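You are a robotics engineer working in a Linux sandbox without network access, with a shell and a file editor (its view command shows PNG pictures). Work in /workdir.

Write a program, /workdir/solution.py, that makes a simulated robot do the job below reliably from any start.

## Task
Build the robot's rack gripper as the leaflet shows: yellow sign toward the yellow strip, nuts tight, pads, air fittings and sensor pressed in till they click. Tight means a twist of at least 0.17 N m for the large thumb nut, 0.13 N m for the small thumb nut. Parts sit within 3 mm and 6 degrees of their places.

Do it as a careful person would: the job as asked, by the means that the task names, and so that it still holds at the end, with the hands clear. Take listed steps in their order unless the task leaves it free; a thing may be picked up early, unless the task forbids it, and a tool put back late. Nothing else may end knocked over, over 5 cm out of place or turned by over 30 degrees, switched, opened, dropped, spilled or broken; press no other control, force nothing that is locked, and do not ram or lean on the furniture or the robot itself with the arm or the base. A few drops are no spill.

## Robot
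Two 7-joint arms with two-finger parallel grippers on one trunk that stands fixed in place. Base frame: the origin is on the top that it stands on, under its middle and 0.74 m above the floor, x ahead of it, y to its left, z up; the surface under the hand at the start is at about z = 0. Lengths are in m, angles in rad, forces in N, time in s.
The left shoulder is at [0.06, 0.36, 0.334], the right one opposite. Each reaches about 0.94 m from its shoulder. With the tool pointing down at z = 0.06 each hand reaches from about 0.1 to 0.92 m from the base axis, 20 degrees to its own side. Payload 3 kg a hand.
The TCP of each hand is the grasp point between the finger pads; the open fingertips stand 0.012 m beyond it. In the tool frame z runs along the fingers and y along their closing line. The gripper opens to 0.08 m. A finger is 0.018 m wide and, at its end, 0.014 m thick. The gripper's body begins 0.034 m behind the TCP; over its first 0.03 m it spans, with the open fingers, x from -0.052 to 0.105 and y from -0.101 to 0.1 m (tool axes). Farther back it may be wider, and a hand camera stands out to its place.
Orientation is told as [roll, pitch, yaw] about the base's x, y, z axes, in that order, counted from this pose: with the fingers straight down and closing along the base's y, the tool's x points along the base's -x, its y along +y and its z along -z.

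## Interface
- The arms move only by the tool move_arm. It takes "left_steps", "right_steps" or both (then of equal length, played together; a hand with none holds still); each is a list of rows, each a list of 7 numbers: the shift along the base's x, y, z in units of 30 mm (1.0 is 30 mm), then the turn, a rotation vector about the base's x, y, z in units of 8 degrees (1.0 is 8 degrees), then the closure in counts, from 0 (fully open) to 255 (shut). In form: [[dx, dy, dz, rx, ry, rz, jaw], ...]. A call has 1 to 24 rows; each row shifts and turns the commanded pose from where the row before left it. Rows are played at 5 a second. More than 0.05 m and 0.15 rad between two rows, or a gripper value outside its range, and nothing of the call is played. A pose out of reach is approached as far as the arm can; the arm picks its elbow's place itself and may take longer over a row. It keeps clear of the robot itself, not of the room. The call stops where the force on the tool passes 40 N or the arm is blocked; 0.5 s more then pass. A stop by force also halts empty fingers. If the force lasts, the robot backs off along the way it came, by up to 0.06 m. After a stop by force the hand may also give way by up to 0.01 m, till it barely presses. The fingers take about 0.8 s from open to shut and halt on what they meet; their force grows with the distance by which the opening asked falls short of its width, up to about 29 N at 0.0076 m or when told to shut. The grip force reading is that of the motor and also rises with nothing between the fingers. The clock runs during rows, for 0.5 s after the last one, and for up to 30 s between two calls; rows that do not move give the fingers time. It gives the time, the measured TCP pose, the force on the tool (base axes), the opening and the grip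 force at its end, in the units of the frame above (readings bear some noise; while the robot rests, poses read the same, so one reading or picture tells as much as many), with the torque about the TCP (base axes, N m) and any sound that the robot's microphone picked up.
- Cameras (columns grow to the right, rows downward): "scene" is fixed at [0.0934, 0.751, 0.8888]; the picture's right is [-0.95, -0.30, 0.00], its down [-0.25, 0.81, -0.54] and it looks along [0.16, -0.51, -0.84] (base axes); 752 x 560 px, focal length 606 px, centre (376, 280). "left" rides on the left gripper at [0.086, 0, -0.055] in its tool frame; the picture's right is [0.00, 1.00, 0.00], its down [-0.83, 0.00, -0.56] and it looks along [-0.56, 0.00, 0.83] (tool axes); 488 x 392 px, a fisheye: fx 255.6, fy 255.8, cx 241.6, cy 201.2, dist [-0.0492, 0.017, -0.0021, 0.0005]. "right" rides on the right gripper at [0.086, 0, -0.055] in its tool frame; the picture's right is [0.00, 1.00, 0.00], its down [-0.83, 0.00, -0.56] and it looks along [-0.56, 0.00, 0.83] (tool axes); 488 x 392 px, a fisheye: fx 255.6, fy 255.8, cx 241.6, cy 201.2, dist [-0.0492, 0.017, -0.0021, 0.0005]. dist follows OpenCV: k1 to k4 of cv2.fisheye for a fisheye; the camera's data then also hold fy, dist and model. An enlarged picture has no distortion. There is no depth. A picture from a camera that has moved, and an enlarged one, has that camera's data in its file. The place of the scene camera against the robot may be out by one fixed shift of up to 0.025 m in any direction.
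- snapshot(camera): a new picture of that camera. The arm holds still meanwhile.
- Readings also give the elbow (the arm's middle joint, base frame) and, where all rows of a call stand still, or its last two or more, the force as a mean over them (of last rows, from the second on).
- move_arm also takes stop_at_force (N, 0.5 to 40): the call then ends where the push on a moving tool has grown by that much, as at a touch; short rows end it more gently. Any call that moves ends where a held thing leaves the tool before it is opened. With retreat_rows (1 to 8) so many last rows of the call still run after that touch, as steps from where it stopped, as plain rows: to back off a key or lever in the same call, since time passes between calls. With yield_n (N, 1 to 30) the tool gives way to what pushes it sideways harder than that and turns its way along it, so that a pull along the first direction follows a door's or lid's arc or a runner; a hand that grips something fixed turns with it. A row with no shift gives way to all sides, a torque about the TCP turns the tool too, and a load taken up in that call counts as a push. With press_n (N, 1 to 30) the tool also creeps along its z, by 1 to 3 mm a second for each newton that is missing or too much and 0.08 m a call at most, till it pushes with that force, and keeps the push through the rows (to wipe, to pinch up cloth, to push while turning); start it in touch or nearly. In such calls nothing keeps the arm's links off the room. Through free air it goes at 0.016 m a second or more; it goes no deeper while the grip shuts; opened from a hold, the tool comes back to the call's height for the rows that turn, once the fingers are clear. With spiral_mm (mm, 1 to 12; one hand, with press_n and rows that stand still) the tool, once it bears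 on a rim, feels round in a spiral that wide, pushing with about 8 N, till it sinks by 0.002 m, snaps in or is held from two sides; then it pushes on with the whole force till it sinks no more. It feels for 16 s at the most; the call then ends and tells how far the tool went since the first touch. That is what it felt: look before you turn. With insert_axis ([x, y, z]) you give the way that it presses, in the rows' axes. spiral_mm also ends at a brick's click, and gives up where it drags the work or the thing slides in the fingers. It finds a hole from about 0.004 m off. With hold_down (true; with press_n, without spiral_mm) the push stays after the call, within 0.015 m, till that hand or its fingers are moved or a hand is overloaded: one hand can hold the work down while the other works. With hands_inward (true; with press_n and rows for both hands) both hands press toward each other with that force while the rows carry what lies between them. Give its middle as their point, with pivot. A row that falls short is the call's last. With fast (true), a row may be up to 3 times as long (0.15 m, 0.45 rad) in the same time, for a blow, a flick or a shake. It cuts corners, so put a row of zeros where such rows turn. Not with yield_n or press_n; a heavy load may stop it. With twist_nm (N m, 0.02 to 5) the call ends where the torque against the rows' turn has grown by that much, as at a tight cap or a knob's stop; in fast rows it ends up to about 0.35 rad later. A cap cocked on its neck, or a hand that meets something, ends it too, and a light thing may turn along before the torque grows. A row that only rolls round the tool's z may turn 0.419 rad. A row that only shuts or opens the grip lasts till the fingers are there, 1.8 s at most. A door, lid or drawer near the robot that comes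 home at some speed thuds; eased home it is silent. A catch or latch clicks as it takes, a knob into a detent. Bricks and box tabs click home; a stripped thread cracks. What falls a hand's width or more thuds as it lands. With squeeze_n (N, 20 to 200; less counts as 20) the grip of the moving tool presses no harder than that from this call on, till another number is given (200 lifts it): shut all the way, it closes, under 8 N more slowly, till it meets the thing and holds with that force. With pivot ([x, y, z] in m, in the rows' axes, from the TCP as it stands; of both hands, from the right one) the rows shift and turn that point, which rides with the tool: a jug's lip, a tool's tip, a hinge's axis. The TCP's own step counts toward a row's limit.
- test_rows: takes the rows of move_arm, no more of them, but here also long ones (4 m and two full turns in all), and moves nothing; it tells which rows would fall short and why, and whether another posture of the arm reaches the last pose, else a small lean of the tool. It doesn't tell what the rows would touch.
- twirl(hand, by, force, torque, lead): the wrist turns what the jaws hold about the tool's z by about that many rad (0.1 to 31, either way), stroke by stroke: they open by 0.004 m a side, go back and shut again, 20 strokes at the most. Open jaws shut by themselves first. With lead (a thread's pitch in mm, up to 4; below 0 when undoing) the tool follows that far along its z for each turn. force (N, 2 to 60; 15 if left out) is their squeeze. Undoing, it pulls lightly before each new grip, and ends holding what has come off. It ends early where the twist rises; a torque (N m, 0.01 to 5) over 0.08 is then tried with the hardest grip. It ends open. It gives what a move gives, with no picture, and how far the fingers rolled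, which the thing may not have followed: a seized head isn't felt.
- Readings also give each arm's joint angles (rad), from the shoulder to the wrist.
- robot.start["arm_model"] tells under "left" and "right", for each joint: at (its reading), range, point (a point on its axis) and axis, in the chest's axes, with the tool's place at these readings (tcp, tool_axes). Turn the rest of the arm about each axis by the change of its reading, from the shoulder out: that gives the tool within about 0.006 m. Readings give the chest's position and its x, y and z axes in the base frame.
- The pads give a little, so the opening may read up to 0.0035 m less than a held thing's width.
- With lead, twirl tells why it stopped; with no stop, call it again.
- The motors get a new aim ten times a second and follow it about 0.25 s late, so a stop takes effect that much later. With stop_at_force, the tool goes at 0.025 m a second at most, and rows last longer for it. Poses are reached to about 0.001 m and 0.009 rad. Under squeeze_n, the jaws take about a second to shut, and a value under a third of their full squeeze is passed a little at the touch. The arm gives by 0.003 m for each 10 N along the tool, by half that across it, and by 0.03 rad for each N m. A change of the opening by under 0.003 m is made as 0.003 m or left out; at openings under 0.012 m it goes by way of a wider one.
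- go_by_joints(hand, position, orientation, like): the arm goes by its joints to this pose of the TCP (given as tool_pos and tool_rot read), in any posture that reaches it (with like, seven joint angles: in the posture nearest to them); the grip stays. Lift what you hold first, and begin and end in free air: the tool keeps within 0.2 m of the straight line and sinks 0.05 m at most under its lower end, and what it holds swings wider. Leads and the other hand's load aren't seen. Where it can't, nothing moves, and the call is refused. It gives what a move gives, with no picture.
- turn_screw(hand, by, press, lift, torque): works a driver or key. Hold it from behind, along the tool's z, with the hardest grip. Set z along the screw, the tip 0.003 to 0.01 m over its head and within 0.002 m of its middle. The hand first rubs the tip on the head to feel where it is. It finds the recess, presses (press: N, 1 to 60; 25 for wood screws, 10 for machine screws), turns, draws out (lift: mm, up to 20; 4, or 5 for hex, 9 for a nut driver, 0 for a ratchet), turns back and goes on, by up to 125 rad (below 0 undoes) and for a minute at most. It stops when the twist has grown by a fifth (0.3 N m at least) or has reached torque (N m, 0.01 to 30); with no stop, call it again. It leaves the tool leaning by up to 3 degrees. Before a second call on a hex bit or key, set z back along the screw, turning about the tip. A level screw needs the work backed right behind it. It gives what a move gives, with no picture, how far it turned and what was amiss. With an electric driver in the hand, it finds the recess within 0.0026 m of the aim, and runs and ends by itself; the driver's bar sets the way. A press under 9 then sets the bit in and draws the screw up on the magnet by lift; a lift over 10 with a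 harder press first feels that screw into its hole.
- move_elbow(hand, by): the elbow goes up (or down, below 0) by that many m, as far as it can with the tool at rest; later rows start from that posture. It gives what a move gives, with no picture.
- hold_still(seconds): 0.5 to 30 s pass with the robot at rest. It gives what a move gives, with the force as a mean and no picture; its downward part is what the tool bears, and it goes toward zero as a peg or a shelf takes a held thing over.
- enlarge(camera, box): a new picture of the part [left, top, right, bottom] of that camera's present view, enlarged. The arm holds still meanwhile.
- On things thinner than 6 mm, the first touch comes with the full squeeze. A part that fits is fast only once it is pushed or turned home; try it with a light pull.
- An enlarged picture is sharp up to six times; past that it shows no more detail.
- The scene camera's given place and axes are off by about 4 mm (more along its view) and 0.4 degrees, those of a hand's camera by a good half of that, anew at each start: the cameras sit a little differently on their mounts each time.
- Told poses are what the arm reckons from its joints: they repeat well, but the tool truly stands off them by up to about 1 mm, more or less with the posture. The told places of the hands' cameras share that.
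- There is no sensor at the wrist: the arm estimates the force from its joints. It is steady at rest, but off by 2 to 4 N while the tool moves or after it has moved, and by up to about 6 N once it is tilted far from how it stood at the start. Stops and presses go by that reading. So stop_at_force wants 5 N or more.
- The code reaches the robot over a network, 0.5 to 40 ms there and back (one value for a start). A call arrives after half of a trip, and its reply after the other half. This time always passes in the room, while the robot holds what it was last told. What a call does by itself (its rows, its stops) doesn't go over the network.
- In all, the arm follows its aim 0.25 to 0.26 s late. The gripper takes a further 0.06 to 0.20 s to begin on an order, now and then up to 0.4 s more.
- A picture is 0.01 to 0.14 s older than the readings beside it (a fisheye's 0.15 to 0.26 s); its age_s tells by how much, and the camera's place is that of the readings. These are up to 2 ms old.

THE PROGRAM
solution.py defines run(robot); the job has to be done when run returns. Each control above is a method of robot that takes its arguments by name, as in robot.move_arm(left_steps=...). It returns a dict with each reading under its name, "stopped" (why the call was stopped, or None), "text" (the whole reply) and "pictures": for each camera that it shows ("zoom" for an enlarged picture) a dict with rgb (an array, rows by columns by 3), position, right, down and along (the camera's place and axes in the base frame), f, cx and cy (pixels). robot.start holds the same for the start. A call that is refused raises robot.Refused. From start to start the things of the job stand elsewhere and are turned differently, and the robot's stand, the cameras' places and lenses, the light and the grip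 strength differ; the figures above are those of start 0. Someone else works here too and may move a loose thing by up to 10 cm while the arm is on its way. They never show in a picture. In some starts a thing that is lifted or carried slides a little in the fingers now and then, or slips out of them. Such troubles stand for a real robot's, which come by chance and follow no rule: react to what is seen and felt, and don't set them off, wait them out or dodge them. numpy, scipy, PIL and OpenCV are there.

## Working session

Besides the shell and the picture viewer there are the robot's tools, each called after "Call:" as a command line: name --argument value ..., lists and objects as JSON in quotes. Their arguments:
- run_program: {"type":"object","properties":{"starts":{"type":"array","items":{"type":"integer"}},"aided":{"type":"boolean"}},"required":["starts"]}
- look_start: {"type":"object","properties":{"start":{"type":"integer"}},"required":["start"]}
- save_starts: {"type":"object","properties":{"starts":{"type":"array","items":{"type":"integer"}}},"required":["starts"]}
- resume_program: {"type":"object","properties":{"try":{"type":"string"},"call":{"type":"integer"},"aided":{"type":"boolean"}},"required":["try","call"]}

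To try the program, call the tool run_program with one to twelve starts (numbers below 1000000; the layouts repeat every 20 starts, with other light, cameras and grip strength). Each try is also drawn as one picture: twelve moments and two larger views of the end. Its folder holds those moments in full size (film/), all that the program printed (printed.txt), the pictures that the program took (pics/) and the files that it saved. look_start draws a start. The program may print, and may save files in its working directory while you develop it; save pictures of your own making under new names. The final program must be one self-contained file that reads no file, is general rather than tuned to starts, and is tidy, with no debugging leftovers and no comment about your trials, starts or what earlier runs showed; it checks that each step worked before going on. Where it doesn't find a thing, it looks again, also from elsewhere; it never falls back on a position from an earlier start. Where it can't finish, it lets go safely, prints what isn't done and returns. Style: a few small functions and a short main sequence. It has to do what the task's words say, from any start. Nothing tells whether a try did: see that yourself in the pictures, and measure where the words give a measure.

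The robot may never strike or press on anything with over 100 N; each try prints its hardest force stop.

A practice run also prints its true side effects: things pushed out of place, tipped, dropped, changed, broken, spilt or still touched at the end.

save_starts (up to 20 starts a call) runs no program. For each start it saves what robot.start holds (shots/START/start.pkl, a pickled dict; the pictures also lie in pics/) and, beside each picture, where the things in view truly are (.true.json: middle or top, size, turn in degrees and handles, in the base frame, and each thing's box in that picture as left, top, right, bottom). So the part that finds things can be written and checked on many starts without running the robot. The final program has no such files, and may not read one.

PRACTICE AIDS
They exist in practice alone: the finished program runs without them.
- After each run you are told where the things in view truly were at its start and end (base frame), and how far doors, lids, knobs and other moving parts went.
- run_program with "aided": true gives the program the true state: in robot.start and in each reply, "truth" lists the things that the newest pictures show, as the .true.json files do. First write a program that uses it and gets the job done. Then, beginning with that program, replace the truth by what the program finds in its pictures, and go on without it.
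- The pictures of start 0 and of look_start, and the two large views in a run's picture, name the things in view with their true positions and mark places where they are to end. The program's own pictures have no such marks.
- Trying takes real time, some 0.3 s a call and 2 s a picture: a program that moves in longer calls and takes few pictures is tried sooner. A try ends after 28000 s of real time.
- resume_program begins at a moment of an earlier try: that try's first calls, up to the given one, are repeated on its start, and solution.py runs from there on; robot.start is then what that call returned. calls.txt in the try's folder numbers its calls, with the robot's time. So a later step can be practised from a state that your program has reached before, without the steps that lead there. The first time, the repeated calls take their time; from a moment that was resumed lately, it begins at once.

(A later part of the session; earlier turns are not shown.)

```bash
cd /workdir; ls; wc -l src/*.py dev/*.py; cat src/a_base.py src/b_shape.py
```

```text
__pycache__
dev
pics
runs
shots
solution.py
src
start0
    87 src/a_base.py
   106 src/b_shape.py
   118 src/c_parts.py
    85 src/d_kin.py
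   127 src/e_vision.py
   174 src/f_arm.py
    67 src/g_room.py
    82 src/h_bench.py
    76 src/j_plan.py
    29 dev/c1.py
     3 dev/const.py
    12 dev/d1.py
    26 dev/d2.py
    17 dev/d3.py
    72 dev/dims.py
    12 dev/fake.py
    62 dev/lab.py
    61 dev/lab2.py
    46 dev/lib0.py
    41 dev/lib1.py
     3 dev/load.py
    18 dev/m.py
     9 dev/ml.py
    46 dev/models.py
    12 dev/mt.py
    15 dev/r1.py
    15 dev/r2.py
    20 dev/r3.py
    10 dev/r4.py
    18 dev/t1.py
     4 dev/t2.py
    14 dev/tk.py
    33 dev/trace.py
    37 dev/tri.py
    29 dev/x1.py
    20 dev/x2.py
    20 dev/x3.py
    22 dev/x4.py
    17 dev/x5.py
    56 dev/x6.py
    35 dev/y1.py
    20 dev/y2.py
  1776 total
"""Builds the rack gripper: finds each part with the hand cameras, turns it over if need be, and fits it."""
import time
from collections import namedtuple
from functools import cached_property, lru_cache

import cv2
import numpy as np
from scipy import ndimage
from scipy.spatial import ConvexHull
from scipy.spatial.transform import Rotation

MM = 1e-3
DEG = np.pi / 180
X, Y, Z = np.eye(3)
HANDS = ("left", "right")


class Trouble(Exception):
    """A step did not go as planned; it may be tried again."""


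# ---------------------------------------------------------------- poses

def turn(vector):
    return Rotation.from_rotvec(vector).as_matrix()


def pose(position=(0, 0, 0), rotation=np.eye(3)):
    position, rotation = np.asarray(position, float), np.asarray(rotation, float)
    out = np.zeros(np.broadcast_shapes(position.shape[:-1], rotation.shape[:-2]) + (4, 4))
    out[..., :3, :3], out[..., :3, 3], out[..., 3, 3] = rotation, position, 1
    return out


def flat(x, y, z=0.0, yaw=0.0):
    return pose((x, y, z), turn(Z * yaw))


def inverse(at):
    back = np.swapaxes(at[..., :3, :3], -1, -2)
    return pose(-(back @ at[..., :3, 3:])[..., 0], back)


def carry(at, points):
    return np.asarray(points) @ np.swapaxes(at[..., :3, :3], -1, -2) + (
        at[..., None, :3, 3] if at.ndim > 2 else at[:3, 3])


def shifted(at, shift):
    return pose(at[..., :3, 3] + shift, at[..., :3, :3])


def norm(vectors):
    return np.linalg.norm(vectors, axis=-1)


def unit(vectors):
    return vectors / np.maximum(norm(vectors), 1e-12)[..., None]


def dot(a, b):
    return (a * b).sum(-1)


def turn_between(start, end):
    return Rotation.from_matrix(end[..., :3, :3] @ np.swapaxes(start[..., :3, :3], -1, -2)).as_rotvec()


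def aligning(start, end):
    """The smallest rotation that takes one unit vector to another."""
    axis = np.cross(start, end)
    if norm(axis) < 1e-9:
        axis = np.cross(start, X if abs(start[0]) < 0.9 else Y)
    return turn(unit(axis) * np.arccos(np.clip(start @ end, -1, 1)))


def heading(vector):
    return np.arctan2(vector[..., 1], vector[..., 0])


def wrap(angle):
    return (angle + np.pi) % (2 * np.pi) - np.pi


def grid(*axes):
    return np.stack(np.meshgrid(*axes, indexing="ij"), -1).reshape(-1, len(axes))


# ---------------------------------------------------------------- shapes (drawn in mm, kept in m)

def block(xs, ys, zs, bevel=0.0):
    """The corners of a box whose edges are rounded off by the bevel."""
    inner = grid(*[(low + bevel, high - bevel) for low, high in (xs, ys, zs)])
    if not bevel:
        return inner
    steps = np.array([step for step in grid(*[(0, 0.5, 1)] * 3) if step.max() == 1])
    outward = np.sign(inner - inner.mean(0))
    return (inner[:, None] + bevel * outward[:, None] * unit(steps)).reshape(-1, 3)


def circle(radius, z, at=(0, 0), sides=32):
    angles = np.arange(sides) * 2 * np.pi / sides
    return np.stack([at[0] + radius * np.cos(angles), at[1] + radius * np.sin(angles), np.full(sides, z)], 1)


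def lathe(profile, at=(0, 0), sides=32):
    return np.concatenate([circle(radius, z, at, sides) for radius, z in profile])


def oblong(xs, ys, z):
    return grid(xs, ys, [z])[[0, 2, 3, 1]]


def along_lines(starts, ends, spacing):
    """Evenly spread points on some line pieces: the points, their piece and the length that each stands for."""
    lengths = norm(ends - starts)
    counts = np.maximum(1, np.round(lengths / spacing)).astype(int)
    piece = np.repeat(np.arange(len(counts)), counts)
    share = (np.arange(len(piece)) - np.repeat(np.cumsum(counts) - counts, counts) + 0.5) / counts[piece]
    return starts[piece] + share[:, None] * (ends - starts)[piece], piece, (lengths / counts)[piece]


class Shape:
    """Convex solids of some colour, and outlines drawn on their top (+1) or bottom (-1) faces."""

    def __init__(self, solids, outlines=(), spacing=1.0):
        self.solids = [corners * MM for _, corners in solids]
        self.planes, lines, skins, tints = [], [], [], []
        for colour, corners in solids:
            hull = ConvexHull(corners * MM)
            self.planes.append(np.unique(hull.equations.round(6), axis=0))
            lines.append(self.hull_lines(hull))
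            skins.append(self.hull_skin(hull, 2 * spacing * MM))
            tints += [colour] * len(skins[-1])
        for side, corners in outlines:
            normals = np.tile(side * Z, (len(corners), 1))
            lines.append(np.stack([corners * MM, np.roll(corners, 1, 0) * MM, normals, normals], 1))
        lines, skin = np.concatenate(lines), np.concatenate(skins)
        points, piece, lengths = along_lines(lines[:, 0], lines[:, 1], spacing * MM)
        bare = self.distance(points) > -0.05 * MM
        self.edge, self.length, lines = points[bare], lengths[bare], lines[piece[bare]]
        self.tangent, self.faces = unit(lines[:, 1] - lines[:, 0]), lines[:, 2:]
        cosine = dot(lines[:, 2], lines[:, 3])
        self.sharp = (cosine < np.cos(50 * DEG)) | (cosine > 1 - 1e-9)
        bare = self.distance(skin[:, :3] + 0.2 * MM * skin[:, 3:]) > 0
        self.skin, self.normal, self.tint = skin[bare, :3], skin[bare, 3:], np.array(tints)[bare]
        corners = np.concatenate(self.solids)
        self.corners = corners[ConvexHull(corners).vertices]
        self.middle = (corners.min(0) + corners.max(0)) / 2
        self.radius = norm(corners - self.middle).max()
        points = np.concatenate([self.edge[self.sharp], self.skin])
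        self.cloud = points[np.unique(np.round(points / (2 * spacing * MM)), axis=0, return_index=True)[1]]

    @staticmethod
    def hull_lines(hull):
        face, corner = np.nonzero(hull.neighbors > np.arange(len(hull.neighbors))[:, None])
        ends = [hull.points[hull.simplices[face, (corner + step) % 3]] for step in (1, 2)]
        lines = np.stack([*ends, hull.equations[face, :3], hull.equations[hull.neighbors[face, corner], :3]], 1)
        return lines[dot(lines[:, 2], lines[:, 3]) < np.cos(DEG)]

    @staticmethod
    def hull_skin(hull, spacing):
        triangles = hull.points[hull.simplices]
        areas = np.cumsum(norm(np.cross(triangles[:, 1] - triangles[:, 0], triangles[:, 2] - triangles[:, 0])))
        count = int(areas[-1] / 2 / spacing ** 2) + 1
        face = np.searchsorted(areas, (np.arange(count) + 0.5) / count * areas[-1])
        weights = np.random.default_rng(0).dirichlet((1, 1, 1), count)
        return np.hstack([(weights[:, :, None] * triangles[face]).sum(1), hull.equations[face, :3]])

    def distance(self, points):
        """About how far the points lie outside the shape (below 0: inside)."""
        return np.min([(points @ planes[:, :3].T + planes[:, 3]).max(-1) for planes in self.planes], axis=0)

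    def hides(self, points, eye, margin=-0.1 * MM):
        hidden = np.zeros(len(points), bool)
        for planes in self.planes:
            near = points @ planes[:, :3].T + planes[:, 3] - margin
            slope = planes[:, :3] @ eye + planes[:, 3] - margin - near
            crossing = -near / np.where(abs(slope) < 1e-12, 1e-12, slope)
            enter = np.where(slope < 0, crossing, 0).max(1, initial=0)
            hidden |= enter < np.where(slope >= 0, crossing, 1).min(1, initial=1)
        return hidden

    def edges_from(self, eye):
        """The numbers of the edge points that an eye at this place of the shape's frame sees."""
        facing = dot(self.faces, (eye - self.edge)[:, None]) > 0
        drawn = np.nonzero(np.where(self.sharp, facing.any(1), facing[:, 0] != facing[:, 1]))[0]
        return drawn[~self.hides(self.edge[drawn], eye)]

    def skin_from(self, eye):
        drawn = np.nonzero(dot(self.normal, unit(eye - self.skin)) > 0.25)[0]
        return drawn[~self.hides(self.skin[drawn], eye)]
```

```bash
cd /workdir; cat src/c_parts.py src/d_kin.py
```

```text
# ---------------------------------------------------------------- the things of the job

SOCKETS = {"green": (-46, 47), "red": (46, 47), "orange": (46, -47)}
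SIDES = (-1, 1)


def stud(radius, low, high, at):
    return "metal", lathe([(radius, low), (radius, high - 0.9), (radius - 0.9, high)], at, 16)


def nut_shape(colour, boss, head, height, bore):
    crown = lathe([(head - 1, 5), (head, 6), (head, height - 1), (head - 1, height)])
    return Shape([(colour, lathe([(boss, 0), (boss, 5)])), (colour, crown)],
                 [(1, circle(bore, height)), (-1, circle(bore, 0))])


def fitting_shape(colour):
    return Shape([("brass", lathe([(2.2, 0), (3, 1.5), (3, 9)], sides=24)), ("metal", lathe([(6.5, 9), (6.5, 17)])),
                  (colour, lathe([(6.2, 17), (6.2, 29)])), (colour, lathe([(6.9, 29), (6.9, 35)]))],
                 [(1, circle(2.2, 35))])


PLATE = Shape(
    [("grey", block((-88, 88), (-94, 88), (0, 8.1), 1.5)), ("metal", lathe([(80, 8.1), (80, 23.3), (79, 24.3)], sides=64))]
    + [(colour, lathe([(8.5, 24.3), (8.5, 34.3)], at)) for colour, at in SOCKETS.items()]
    + [stud(3, 24.3, 51, (58 * side, 0)) for side in SIDES],
    [(1, oblong((-75.3, 75.3), (-92.3, -83.2), 8.1))] + [(1, circle(3.3, 34.3, at)) for at in SOCKETS.values()], 2)
ADAPTER = Shape([("blue", block((-72.9, 72.9), (-24.9, 24.9), (0, 7.8)))],
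                [(1, circle(3.7, 7.8, (58 * side, 0))) for side in SIDES], 1.5)
BODY = Shape(
    [("grey", block((-22, 22), (-50, 50), (0, 34), 2)), ("metal", block((-69.8, 69.8), (-19.7, 19.7), (0, 5.8)))]
    + [("metal", block((-10.7, 10.7), sorted((11.3 * side, 48.6 * side)), (34, 39.7))) for side in SIDES]
    + [stud(2.5, 39.7, 59, (0, 20 * side)) for side in SIDES] + [stud(2, 39.7, 46, (0, 35 * side)) for side in SIDES],
    [(1, circle(3.8, 5.8, (58 * side, 0))) for side in SIDES] + [(1, oblong((12.5, 19.5), (-43, -13), 34))], 1.5)
FINGER = Shape(
    [("metal", block((-10, 10), (-23, 23), (0, 8))),
     ("metal", np.vstack([block((-10, 10), (17, 23), (0, 43.5)), oblong((-9.7, 9.7), (18.1, 21.9), 47)]))],
    [(side, circle(radius, 4 + 4 * side, (0, y))) for radius, y in ((3.1, -15), (2.5, 0)) for side in SIDES])
LARGE_NUT = nut_shape("black", 7.2, 12.2, 18, 3.25)
SMALL_NUT = nut_shape("brass", 6.5, 9.6, 16, 2.7)
PAD = Shape([("red", block((-13.3, 13.3), (-6.25, 6.25), (0, 19.9)))], [(-1, oblong((-10.4, 10.4), (-3.3, 3.3), 0))])
RED_FITTING, GREEN_FITTING = fitting_shape("red"), fitting_shape("green")
SENSOR = Shape([("metal", lathe([(2.2, 0), (3, 1.5), (3, 9)], sides=24)), ("metal", lathe([(6, 9), (6, 39)])),
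                ("orange", lathe([(6.4, 39), (6.4, 53.5), (4.9, 55)]))])
PARTS_BOARD = Shape(
    [("grey", block((-110, 110), (-115, 115), (0, 11), 2)), ("black", block((-85, 85), (80, 104), (11, 24)))],
    [(1, oblong((-100, -20), (-112, -102.6), 11))] + [(1, circle(3.2, 24, (x, 92))) for x in (-60, 0)], 3)
JAW = Shape([("black", block((-9.5, 9.5), (-0.5, 15), (-6, 12.5))), ("white", block((-11, 11), (6, 22), (-15, -4))),
             ("white", block((-11, 11), (10, 28), (-36, -14)))], spacing=2)
PALM = Shape([("white", block((-21, 21), (-104, 104), (-75, -34)))], spacing=10)
LEAFLET = Shape([("white", np.vstack([oblong((-210, 210), (-105, 95), 0), oblong((-210, 210), (-105, 95), 5),
                                      oblong((-210, 210), (42, 46), 265)]))], spacing=5)
BODY_BOARD = Shape([("grey", block((-100, 100), (-115, 115), (0, 11), 2))], spacing=3)


def round_clamps(width, low, high):
    return [(turn(Z * angle) @ X, width, (0, 0, low), (0, 0, high)) for angle in np.arange(12) * 15 * DEG]


def grips_of(axis, width, low, high, drawback=0):
    """Tool poses that close along an axis on a patch of the part; each with the width and how poor its hold is."""
    patch = grid(*[np.linspace(a, b, min(9, int(b - a) + 1)) for a, b in zip(low, high)]) * MM
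    middle, first = patch.mean(0), np.cross(axis, Z) if abs(axis[2]) < 0.5 else X
    frame = np.array([first, axis, np.cross(first, axis)]).T
    offsets = np.stack(np.meshgrid([-8, -4, 0, 4, 8], 0, [1, 3.5, 5.5, 7, 8.5, 10, 12, 14, 16, 18]), -1).reshape(-1, 3) * MM
    grips = pose(middle, turn(np.arange(72)[:, None] * 5 * DEG * axis) @ frame)[:, None] @ pose(-offsets)
    grips = grips.reshape(-1, 4, 4)
    local = carry(inverse(grips), patch)
    depth = np.minimum(9 * MM - abs(local[..., 0]), 8.5 * MM - abs(local[..., 2] - 3.5 * MM))
    share = np.clip(depth / (3 * MM) + 0.3, 0, 1).mean(1)
    share, off_middle = share / share.max(), np.tile(norm(offsets - 3.5 * MM * Z), 72)
    grips, flaw = grips[share > 0.25], (drawback + 3 * (1 - share) ** 2 + off_middle / (30 * MM))[share > 0.25]
    return np.concatenate([grips, grips @ flat(0, 0, 0, np.pi)]), np.full(2 * len(grips), width * MM), np.tile(flaw, 2)


class Kind:
    """A sort of thing. twins: how many turns about its z leave it the same; rests: its axes that may point up."""

    def __init__(self, name, shape, count=1, twins=1, clamps=(), rests=()):
        self.name, self.shape, self.count, self.clamps, self.rests = name, shape, count, clamps, rests
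        self.twins = pose(rotation=turn(np.arange(twins)[:, None] * 2 * np.pi / twins * Z))

    @cached_property
    def grips(self):
        return [np.concatenate(column) for column in zip(*[grips_of(*clamp) for clamp in self.clamps])]


ROUND = 24
FITTING_CLAMPS = round_clamps(12.6, 17, 29) + [(Z, 35, (-2, -2, 17.5), (2, 2, 17.5))]
BODY_CLAMPS = ([(X, 44, (0, y - 9, 16), (0, y + 9, 32), abs(y) / 40) for y in (-36, -18, 0, 18, 36)]
               + [(Y, 37.3, (-9, y, 34.5), (9, y, 39.5), 1) for y in (-30, 30)])
KINDS = {kind.name: kind for kind in (
    Kind("tool plate", PLATE),
    Kind("gripper leaflet", LEAFLET),
    Kind("finger parts board", PARTS_BOARD),
    Kind("gripper body board", BODY_BOARD, twins=2),
    Kind("adapter plate", ADAPTER, 1, 2, [(Y, 49.8, (-9, 0, 0), (9, 0, 7.8))], [Z]),
    Kind("gripper body", BODY, 1, 1, BODY_CLAMPS, [Z]),
    Kind("red air fitting", RED_FITTING, 1, ROUND, FITTING_CLAMPS, [Y]),
    Kind("green air fitting", GREEN_FITTING, 1, ROUND, FITTING_CLAMPS, [Y]),
    Kind("rack sensor", SENSOR, 1, ROUND, round_clamps(12.8, 39, 53) + round_clamps(12, 20, 36), [Y]),
    Kind("large thumb nut", LARGE_NUT, 2, ROUND, round_clamps(24.4, 7, 17) + [(Z, 18, (-5, -5, 9), (5, 5, 9))], [Z, Y]),
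    Kind("small thumb nut", SMALL_NUT, 2, ROUND, round_clamps(19.2, 7, 15) + [(Z, 16, (-5, -5, 8), (5, 5, 8))], [Z, Y]),
    Kind("gripper finger", FINGER, 2, 1, [(Y, 6, (-9, 20, 24), (9, 20, 42)), (X, 20, (0, 17, 22), (0, 23, 42)),
                                          (X, 20, (0, -4, 0), (0, 20, 8)), (Z, 8, (-9, -20, 4), (9, -4, 4))], [Z, X, -X, -Y]),
    Kind("finger pad", PAD, 2, 2, [(X, 26.6, (0, -5, 3), (0, 5, 19)), (Y, 12.5, (-9, 0, 3), (9, 0, 19)),
                                   (Z, 19.9, (-9, -5, 10), (9, 5, 10))], [Z, Y]))}


class Thing:
    def __init__(self, kind, at):
        self.kind, self.shape, self.at, self.fitted = kind, kind.shape, at, False

    @property
    def middle(self):
        return carry(self.at, self.shape.middle)

# ---------------------------------------------------------------- arm kinematics

DOWN = np.diag([-1.0, 1.0, -1.0])


def angle_about(axis, start, end):
    return np.arctan2(dot(np.cross(start, end), axis), dot(start, end) - dot(start, axis) * dot(end, axis))


def two_angles(first, second, start, end, branch):
    """Angles about two crossing axes, the second applied first, that take one vector to another (nan if none do)."""
    cosine, across = first @ second, np.cross(first, second)
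    a = (cosine * dot(start, second) - dot(end, first)) / (cosine ** 2 - 1)
    b = (cosine * dot(end, first) - dot(start, second)) / (cosine ** 2 - 1)
    rest = (dot(start, start) - a * a - b * b - 2 * a * b * cosine) / (across @ across)
    c = branch * np.sqrt(np.where(rest > 0, rest, np.nan))
    middle = a[..., None] * first + b[..., None] * second + c[..., None] * across
    return angle_about(first, middle, end), angle_about(second, start, middle)


class Kinematics:
    """All the postures in which one arm reaches a pose, and how comfortable they are."""

    def __init__(self, model, chest):
        self.rest, self.range = np.array(model["at"]), np.array(model["range"])
        self.points, self.axes = np.array(model["point"]) + chest, unit(np.array(model["axis"]))
        self.tool = pose(np.array(model["tcp"]) + chest, np.array(model["tool_axes"]).T)
        self.shoulder = self.points[0]

    def joint(self, index, angle):
        skew, angle = np.cross(np.eye(3), self.axes[index]), np.asarray(angle)[..., None, None]
        rotation = np.eye(3) + np.sin(angle) * skew + (1 - np.cos(angle)) * (skew @ skew)
        return pose(self.points[index] - rotation @ self.points[index], rotation)

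    def skeleton(self, joints):
        """Upper arm end, elbow, wrist and tool pose at these joint angles."""
        at, marks = np.eye(4), []
        for index in range(7):
            at = at @ self.joint(index, joints[..., index] - self.rest[index])
            if index in (2, 3, 4):
                marks.append(at[..., :3, :3] @ self.points[index] + at[..., :3, 3])
        return (*marks, at @ self.tool)

    def postures(self, goal):
        last = np.linspace(*self.range[6], 80) - self.rest[6]
        chain = goal @ inverse(self.tool) @ self.joint(6, -last)
        wrist, axis = self.points[4], self.axes[3]
        seen = carry(inverse(chain), [self.shoulder])[:, 0] - wrist
        fore, upper = wrist - self.points[3], self.shoulder - self.points[3]
        cosine = (fore @ fore + upper @ upper - dot(seen, seen)) / (2 * norm(fore) * norm(upper))
        straight = angle_about(axis, fore, upper)
        bend = straight - np.sign(straight) * np.arccos(np.where(abs(cosine) < 1, cosine, np.nan))
        elbow = self.joint(3, bend)
        wanted = carry(inverse(elbow), [self.shoulder])[:, 0] - wrist
        found = []
        for flip in (1, -1):
            fifth, sixth = two_angles(self.axes[4], self.axes[5], seen, wanted, flip)
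            rest = (chain @ inverse(elbow @ self.joint(4, fifth) @ self.joint(5, sixth)))[:, :3, :3]
            for over in (1, -1):
                first, second = two_angles(self.axes[0], self.axes[1], self.axes[2], rest @ self.axes[2], over)
                left = inverse(self.joint(0, first) @ self.joint(1, second))[:, :3, :3] @ rest
                third = angle_about(self.axes[2], self.axes[1], left @ self.axes[1])
                found.append(np.stack([first, second, third, bend, fifth, sixth, last], -1))
        middle = self.range.mean(1)
        joints = wrap(np.concatenate(found) + self.rest - middle) + middle
        return joints[self.slack(joints) > 0]

    def slack(self, joints):
        return np.minimum(joints - self.range[:, 0], self.range[:, 1] - joints).min(-1)

    def strain(self, goal):
        """How near the easiest posture for a pose comes to the joints' ends, the table, and the robot's own parts."""
        joints = self.postures(goal)
        joints = joints[(self.slack(joints) > 0.06) & (abs(joints[:, 4]) < 2)]
        if not len(joints):
            return np.inf
        _, elbow, wrist, _ = self.skeleton(joints)
        hand = carry(goal, [(0, 0, -0.2), (0, 0.1, -0.1), (0, -0.1, -0.1), (0.1, 0, -0.07)])
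        limb = np.concatenate([np.linspace(elbow, wrist, 6), np.tile(hand[0], (1, len(joints), 1))])[..., :2]
        lacks = (4 * (0.52 - elbow[:, 2]), 20 * (0.12 - wrist[:, 2]), 20 * (0.15 - norm(limb).min(0)),
                 30 * (0.26 - norm(limb - self.shoulder[:2] * (1, -1)).min(0)),
                 20 * (0.2 - norm((hand - self.shoulder)[:, :2]).min()), 2 * (abs(joints[:, 4]) - 1) * (joints[:, 3] > 2.6))
        bends = 12 * np.maximum(0.35 - self.slack(joints), 0) ** 2 + 0.1 * joints[:, 2] ** 2 + 0.12 * joints[:, 4] ** 2
        return (bends + sum(np.maximum(lack, 0) for lack in lacks)).min()
```

```bash
cd /workdir; cat src/e_vision.py src/f_arm.py
```

```text
# ---------------------------------------------------------------- pictures

CAMERA_SLANT = 34.2 * DEG
CAMERA = pose((0.0855, 0, -0.0545), turn(Y * -CAMERA_SLANT) @ turn(Z * 90 * DEG))


class View:
    """An enlarged picture, the poses of its camera and tool, and the things known to stand in the way."""

    def __init__(self, picture, mount, gap):
        self.image = cv2.GaussianBlur(picture["rgb"].astype(np.float32), (0, 0), 0.7)
        self.focal, self.centre = picture["f"], np.array([picture["cx"], picture["cy"]])
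        self.size = np.array(self.image.shape[1::-1])
        axes = Rotation.from_matrix(np.array([picture[axis] for axis in ("right", "down", "along")]).T).as_matrix()
        self.tool = pose(picture["position"], axes) @ inverse(CAMERA)
        self.camera = self.tool @ mount
        jaws = [self.tool @ flat(0, side * gap / 2, 0, (1 - side) * 90 * DEG) for side in SIDES]
        self.screens = [(PALM, self.tool, MM)] + [(JAW, at, 0.5 * MM) for at in jaws]

    @property
    def eye(self):
        return self.camera[:3, 3]

    def project(self, points):
        local = (points - self.eye) @ self.camera[:3, :3]
        depth = np.maximum(local[..., 2:], 1e-3)
        return self.centre + self.focal * local[..., :2] / depth, depth

    def rays(self, pixels):
        plane = (pixels - self.centre) / self.focal
        return np.concatenate([plane, np.ones_like(plane[..., :1])], -1) @ self.camera[:3, :3].T

    def on_level(self, pixels, z):
        rays = self.rays(pixels)
        return self.eye + rays * (z - self.eye[2]) / np.minimum(rays[..., 2:], -1e-3)

    def pixel_size(self, point):
        return float(self.project(point)[1][0]) / self.focal

    def frames(self, points, border=3):
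        pixels = self.project(points)[0]
        return ((pixels > border) & (pixels < self.size - 1 - border)).all(-1)

    def sees(self, points):
        clear = self.frames(points)
        for shape, at, margin in self.screens:
            back = inverse(at)
            middle, rays = carry(at, shape.middle) - self.eye, unit(points - self.eye)
            near = clear & (norm(np.cross(rays, middle)) < shape.radius + 2 * MM)
            if near.any():
                clear[near] = ~shape.hides(carry(back, points[near]), carry(back, self.eye), margin)
        return clear

    def colours(self, pixels):
        pixels = pixels.astype(np.float32)
        return cv2.remap(self.image, pixels[..., 0], pixels[..., 1], cv2.INTER_LINEAR, borderMode=cv2.BORDER_REPLICATE)

    def find_edges(self, points, tangents, reach):
        """Looks across each projected edge point: pixel normals, offsets of the edges found, and their strength."""
        pixels = self.project(points)[0]
        along = self.project(points + 1e-4 * tangents)[0] - pixels
        along = unit(along)
        normals = along[:, ::-1] * (1, -1)
        steps = np.arange(-int(reach) - 3, int(reach) + 4)
        lines = pixels[:, None] + steps[:, None] * normals[:, None]
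        profile = sum(self.colours(lines + shift * along[:, None]) for shift in (-2, 0, 2)) / 3
        slope = norm(profile[:, 2:] - profile[:, :-2])
        contrast = slope[:, 1:-1] / (profile[:, 2:-2].mean(-1) + 40)
        peak = (slope[:, 1:-1] >= slope[:, 2:]) & (slope[:, 1:-1] >= slope[:, :-2])
        strength = peak * contrast ** 2 / (contrast ** 2 + 0.09 ** 2)
        best = (strength * np.exp(-0.7 * (steps[2:-2] / reach) ** 2)).argmax(1)
        rows = np.arange(len(best))
        before, top, after = (slope[rows, best + k] for k in range(3))
        offset = steps[best + 2] + np.clip((after - before) / np.maximum(2 * (2 * top - before - after), 1e-6), -1, 1)
        return normals, offset, strength[rows, best]


def visible_edges(shape, at, view):
    drawn = shape.edges_from(carry(inverse(at), view.eye))
    drawn = drawn[view.sees(carry(at, shape.edge[drawn]))]
    points, tangents = carry(at, shape.edge[drawn]), shape.tangent[drawn] @ at[:3, :3].T
    return points, tangents, shape.length[drawn] * norm(np.cross(tangents, unit(points - view.eye)))


def edge_equations(shape, at, view, reach, pivot):
    """Weighted equations for the small shift and turn about the pivot that lay the shape's edges on the picture's."""
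    points, tangents, lengths = visible_edges(shape, at, view)
    if not len(points):
        return np.zeros((0, 6)), np.zeros(0)
    pixel = view.pixel_size(carry(at, shape.middle))
    reach = np.clip(reach / pixel, 1.5, 40)
    normals, offset, strength = view.find_edges(points, tangents, reach)
    pixels, depth = view.project(points)
    slant = -dot(normals, pixels - view.centre)[:, None] / view.focal
    pull = (np.hstack([normals, slant]) * view.focal / depth) @ view.camera[:3, :3].T
    weight = np.sqrt(strength * lengths / (8 * MM) / (1 + (2.5 * offset / reach) ** 2) ** 2)
    weight = weight / np.hypot(0.4, 0.1 * MM / pixel)
    return np.hstack([pull, np.cross(points - pivot, pull)]) * weight[:, None], offset * weight


def nudged(at, step, pivot):
    rotation = turn(step[3:])
    return pose(pivot + step[:3] - rotation @ pivot, rotation) @ at


def fit(shape, at, views, reach=3 * MM, doubt=None, rounds=9):
    """Refines a pose. doubt: how far it may be off, along and about the base's axes, or that as an information matrix."""
    doubt = np.array((0.02,) * 3 + (0.5,) * 3 if doubt is None else doubt)
    prior, start = np.diag(doubt ** -2.0) if doubt.ndim == 1 else doubt, at
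    for reach in np.geomspace(reach, 0.35 * MM, rounds):
        pivot = carry(at, shape.middle)
        rows, values = map(np.concatenate, zip(*[edge_equations(shape, at, view, reach, pivot) for view in views]))
        back = np.concatenate([carry(start, shape.middle) - pivot, turn_between(at, start)])
        at = nudged(at, np.linalg.solve(rows.T @ rows + prior, rows.T @ values + prior @ back), pivot)
    return at


def edge_support(shape, at, view):
    """The length of the edges in sight, and how much of it the picture bears out."""
    points, tangents, lengths = visible_edges(shape, at, view)
    if not len(points):
        return 0.0, 0.0
    reach = max(1.5, 0.5 * MM / view.pixel_size(carry(at, shape.middle)))
    _, offset, strength = view.find_edges(points, tangents, reach)
    return lengths.sum(), (lengths * strength * np.exp(-0.7 * (offset / reach) ** 2)).sum()



# ---------------------------------------------------------------- one arm and its camera

FRAME = np.array([488, 392])
OPEN = 80 * MM


def lean(yaw, tilt=0.0):
    """The tool's rotation with its camera at the heading yaw + 180 degrees; a tilt above 0 lifts the camera."""
    return turn(Z * yaw) @ turn(Y * tilt) @ DOWN


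def aimed(point, yaw, tilt, distance):
    """The tool pose from which the camera looks straight at a point."""
    rotation = lean(yaw, tilt)
    return pose(point - rotation @ (CAMERA[:3, 3] + distance * CAMERA[:3, 2]), rotation)


def yaw_and_tilt(tool):
    """A tool's rotation as a tilt (a level rotation vector) followed by a yaw."""
    rotation = tool[:3, :3] @ DOWN
    tilt = aligning(Z, rotation[:, 2])
    yaw = heading((tilt.T @ rotation)[:, 0])
    return yaw, turn(-Z * yaw) @ Rotation.from_matrix(tilt).as_rotvec()


def between(start, end, step=45 * MM):
    """Poses along the straight way between two, without the first."""
    shift, spin = end[:3, 3] - start[:3, 3], turn_between(start, end)
    count = int(max(1, np.ceil(norm(shift) / step), np.ceil(norm(spin) / 0.14)))
    shares = np.arange(1, count + 1)[:, None] / count
    return list(pose(start[:3, 3] + shares * shift, turn(shares * spin) @ start[:3, :3]))


class Arm:
    def __init__(self, robot, hand, readings):
        self.robot, self.hand, self.readings = robot, hand, readings
        self.kinematics = Kinematics(readings["arm_model"][hand], np.array(readings["chest position"]))
        self.lens = robot.start["pictures"][hand]
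        self.side = 1 if hand == "left" else -1
        self.jaw, self.mount, self.strains, self.misses = 0, CAMERA, {}, []
        self.held = self.hold = None

    def read(self, name):
        return self.readings[f"{self.hand}_{name}"]

    @property
    def tool(self):
        return pose(self.read("tool_pos"), Rotation.from_euler("xyz", self.read("tool_rot")).as_matrix() @ DOWN)

    @property
    def gap(self):
        return self.read("finger_gap")

    @property
    def joints(self):
        return np.array(self.read("joint angles"))

    def call(self, control, **arguments):
        try:
            reply = getattr(self.robot, control)(**arguments)
        except self.robot.Refused as refusal:
            raise Trouble(f"{control} was refused: {refusal}") from None
        self.readings.update(reply)
        return reply

    def strain(self, goal):
        """How hard a pose is to reach (inf: too hard); poses like those that the robot has ruled out count as harder."""
        key = np.round(goal[:3] * (12, 12, 12, 60)).astype(int).tobytes()
        if key not in self.strains:
            likeness = [np.exp(-np.sum(((miss - goal) * (2, 2, 2, 15)) ** 2)) for miss in self.misses]
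            self.strains[key] = self.kinematics.strain(goal) + 3 * sum(likeness)
        return self.strains[key]

    def reaches(self, goal):
        if any(self.can_follow(self.arc(goal, 0.16, other_way)) for other_way in (False, True)):
            return True
        self.misses.append(goal)
        self.strains.clear()
        return False

    def can_follow(self, path):
        return "every row is in reach" in self.call("test_rows", **{f"{self.hand}_steps": self.rows(path)})["text"]

    def rows(self, path):
        path = np.array([self.tool] + list(path))
        steps = np.hstack([np.diff(path[:, :3, 3], axis=0) / (30 * MM), turn_between(path[:-1], path[1:]) / (8 * DEG)])
        return [[*map(float, step), self.jaw] for step in steps]

    def play(self, rows, **options):
        for first in range(0, len(rows), 24):
            reply = self.call("move_arm", **{f"{self.hand}_steps": rows[first:first + 24]}, **options)
            if reply["stopped"]:
                break
        return reply

    def move(self, *goals, step=45 * MM, **options):
        path = [at for leg in zip((self.tool, *goals), goals) for at in between(*leg, step)]
        return self.play(self.rows(path + path[-1:] * 3), **options)

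    def stay(self, count=1, **options):
        return self.play([[0, 0, 0, 0, 0, 0, self.jaw]] * count, **options)

    def settle(self, goal, point=(0, 0, 0), tolerance=0.3 * MM, tries=8):
        """Corrects the pose till a point that rides with the tool is at its goal."""
        for _ in range(tries):
            if norm(carry(self.tool, point) - carry(goal, point)) < tolerance and norm(turn_between(self.tool, goal)) < 0.012:
                break
            self.move(goal)

    def grip(self, gap, **options):
        self.jaw = int(np.clip(round(255 * (1 - gap / OPEN)), 0, 255))
        return self.stay(**options)

    def unwind(self):
        """Goes up and then by the joints to an easy posture."""
        self.move(shifted(self.tool, Z * max(0, 0.36 - self.tool[2, 3])))
        yaw = float(heading(self.tool[:3, 3] - self.kinematics.shoulder)) / 2
        position = self.kinematics.shoulder + turn(Z * yaw) @ (0.45, 0, 0.08)
        self.call("go_by_joints", hand=self.hand, position=position.tolist(), orientation=[0, 0, yaw],
                  like=[-self.side * yaw, *self.kinematics.rest[1:].tolist()])

    def arc(self, goal, height, other_way=False):
        """Poses up to a height, round the arm's base and down to a goal; the wrist unwinds, unless told the other way."""
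        ends = []
        for at in (self.tool, goal):
            offset, (yaw, tilt) = at[:3, 3] - self.kinematics.shoulder, yaw_and_tilt(at)
            bearing, middle = heading(offset), heading(offset) - self.side * 45 * DEG
            ends.append([bearing, norm(offset[:2]), max(at[2, 3], height), middle + wrap(yaw - middle), *tilt])
        ends = np.array(ends)
        ends[1, 3] -= other_way * np.copysign(2 * np.pi, ends[1, 3] - ends[0, 3])
        count = int(np.clip(np.ceil(max(abs(ends[1] - ends[0]) / (0.25, 0.15, 0.15, 0.5, 0.5, 0.5, 1))), 1, 14))
        path = [pose((*(self.kinematics.shoulder + turn(Z * bearing) @ X * radius)[:2], z), turn(Z * yaw) @ turn(tilt) @ DOWN)
                for bearing, radius, z, yaw, *tilt in np.linspace(*ends, count + 1)]
        return path[int(height <= self.tool[2, 3]):] + [goal] * int(height > goal[2, 3])

    def outline(self):
        """Points on the hand and on what it holds, in the tool's frame."""
        load = [carry(self.hold, self.held.shape.cloud[::4])] if self.held else []
        return np.concatenate([HAND_POINTS[::2], jaw_points(self.gap)[::3], *load])

    def picture(self, point, span):
        """An enlarged view, about span wide, of the place round a point."""
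        local = carry(inverse(self.tool @ CAMERA), point)
        angle = np.arccos(unit(local)[2])
        bent = angle * np.polyval([*self.lens["dist"][::-1], 1], angle ** 2)
        half = np.clip(self.lens["f"] * np.arctan(span / 2 / norm(local)), 41, 195)
        middle = np.array([self.lens["cx"], self.lens["cy"]]) + self.lens["f"] * bent * unit(local[:2])
        middle = np.clip(middle, half + 0.5, FRAME - half - 0.5)
        box = np.concatenate([middle - half, middle + half]).tolist()
        return View(self.call("enlarge", camera=self.hand, box=box)["pictures"]["zoom"], self.mount, self.gap)

    def calibrate(self, views, plate):
        """Finds how the camera truly sits on the hand, from views of the plate; gives the plate's pose."""
        pivot = carry(plate, PLATE.middle)
        information = np.diag(np.array([0.05, 0.05, MM, 0.003, 0.003, 0.3] + [3 * MM] * 3 + [0.006] * 3) ** -2.0)
        pull = np.zeros(12)
        pull[2] = -plate[2, 3] * information[2, 2]
        for view in views:
            seen = fit(PLATE, plate, [view], 5 * MM, (5 * MM,) * 3 + (0.02,) * 3)
            rows = edge_equations(PLATE, seen, view, 0.5 * MM, pivot)[0]
            spread = np.linalg.inv(rows.T @ rows + np.eye(6)) + np.diag([0.2 * MM] * 3 + [0.001] * 3) ** 2
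            axes = view.tool[:3, :3]
            mount = np.block([[axes, np.cross(pivot - view.tool[:3, 3], axes.T).T * -1], [np.zeros((3, 3)), axes]])
            link = np.hstack([np.eye(6), -mount])
            information += link.T @ np.linalg.solve(spread, link)
            offset = np.concatenate([carry(seen, PLATE.middle) - pivot, turn_between(plate, seen)])
            pull += link.T @ np.linalg.solve(spread, offset)
        step = np.linalg.solve(information, pull)
        self.mount = pose(step[6:9], turn(step[9:])) @ self.mount
        for view in views:
            view.camera = view.tool @ self.mount
        return nudged(plate, step[:6], pivot)
```

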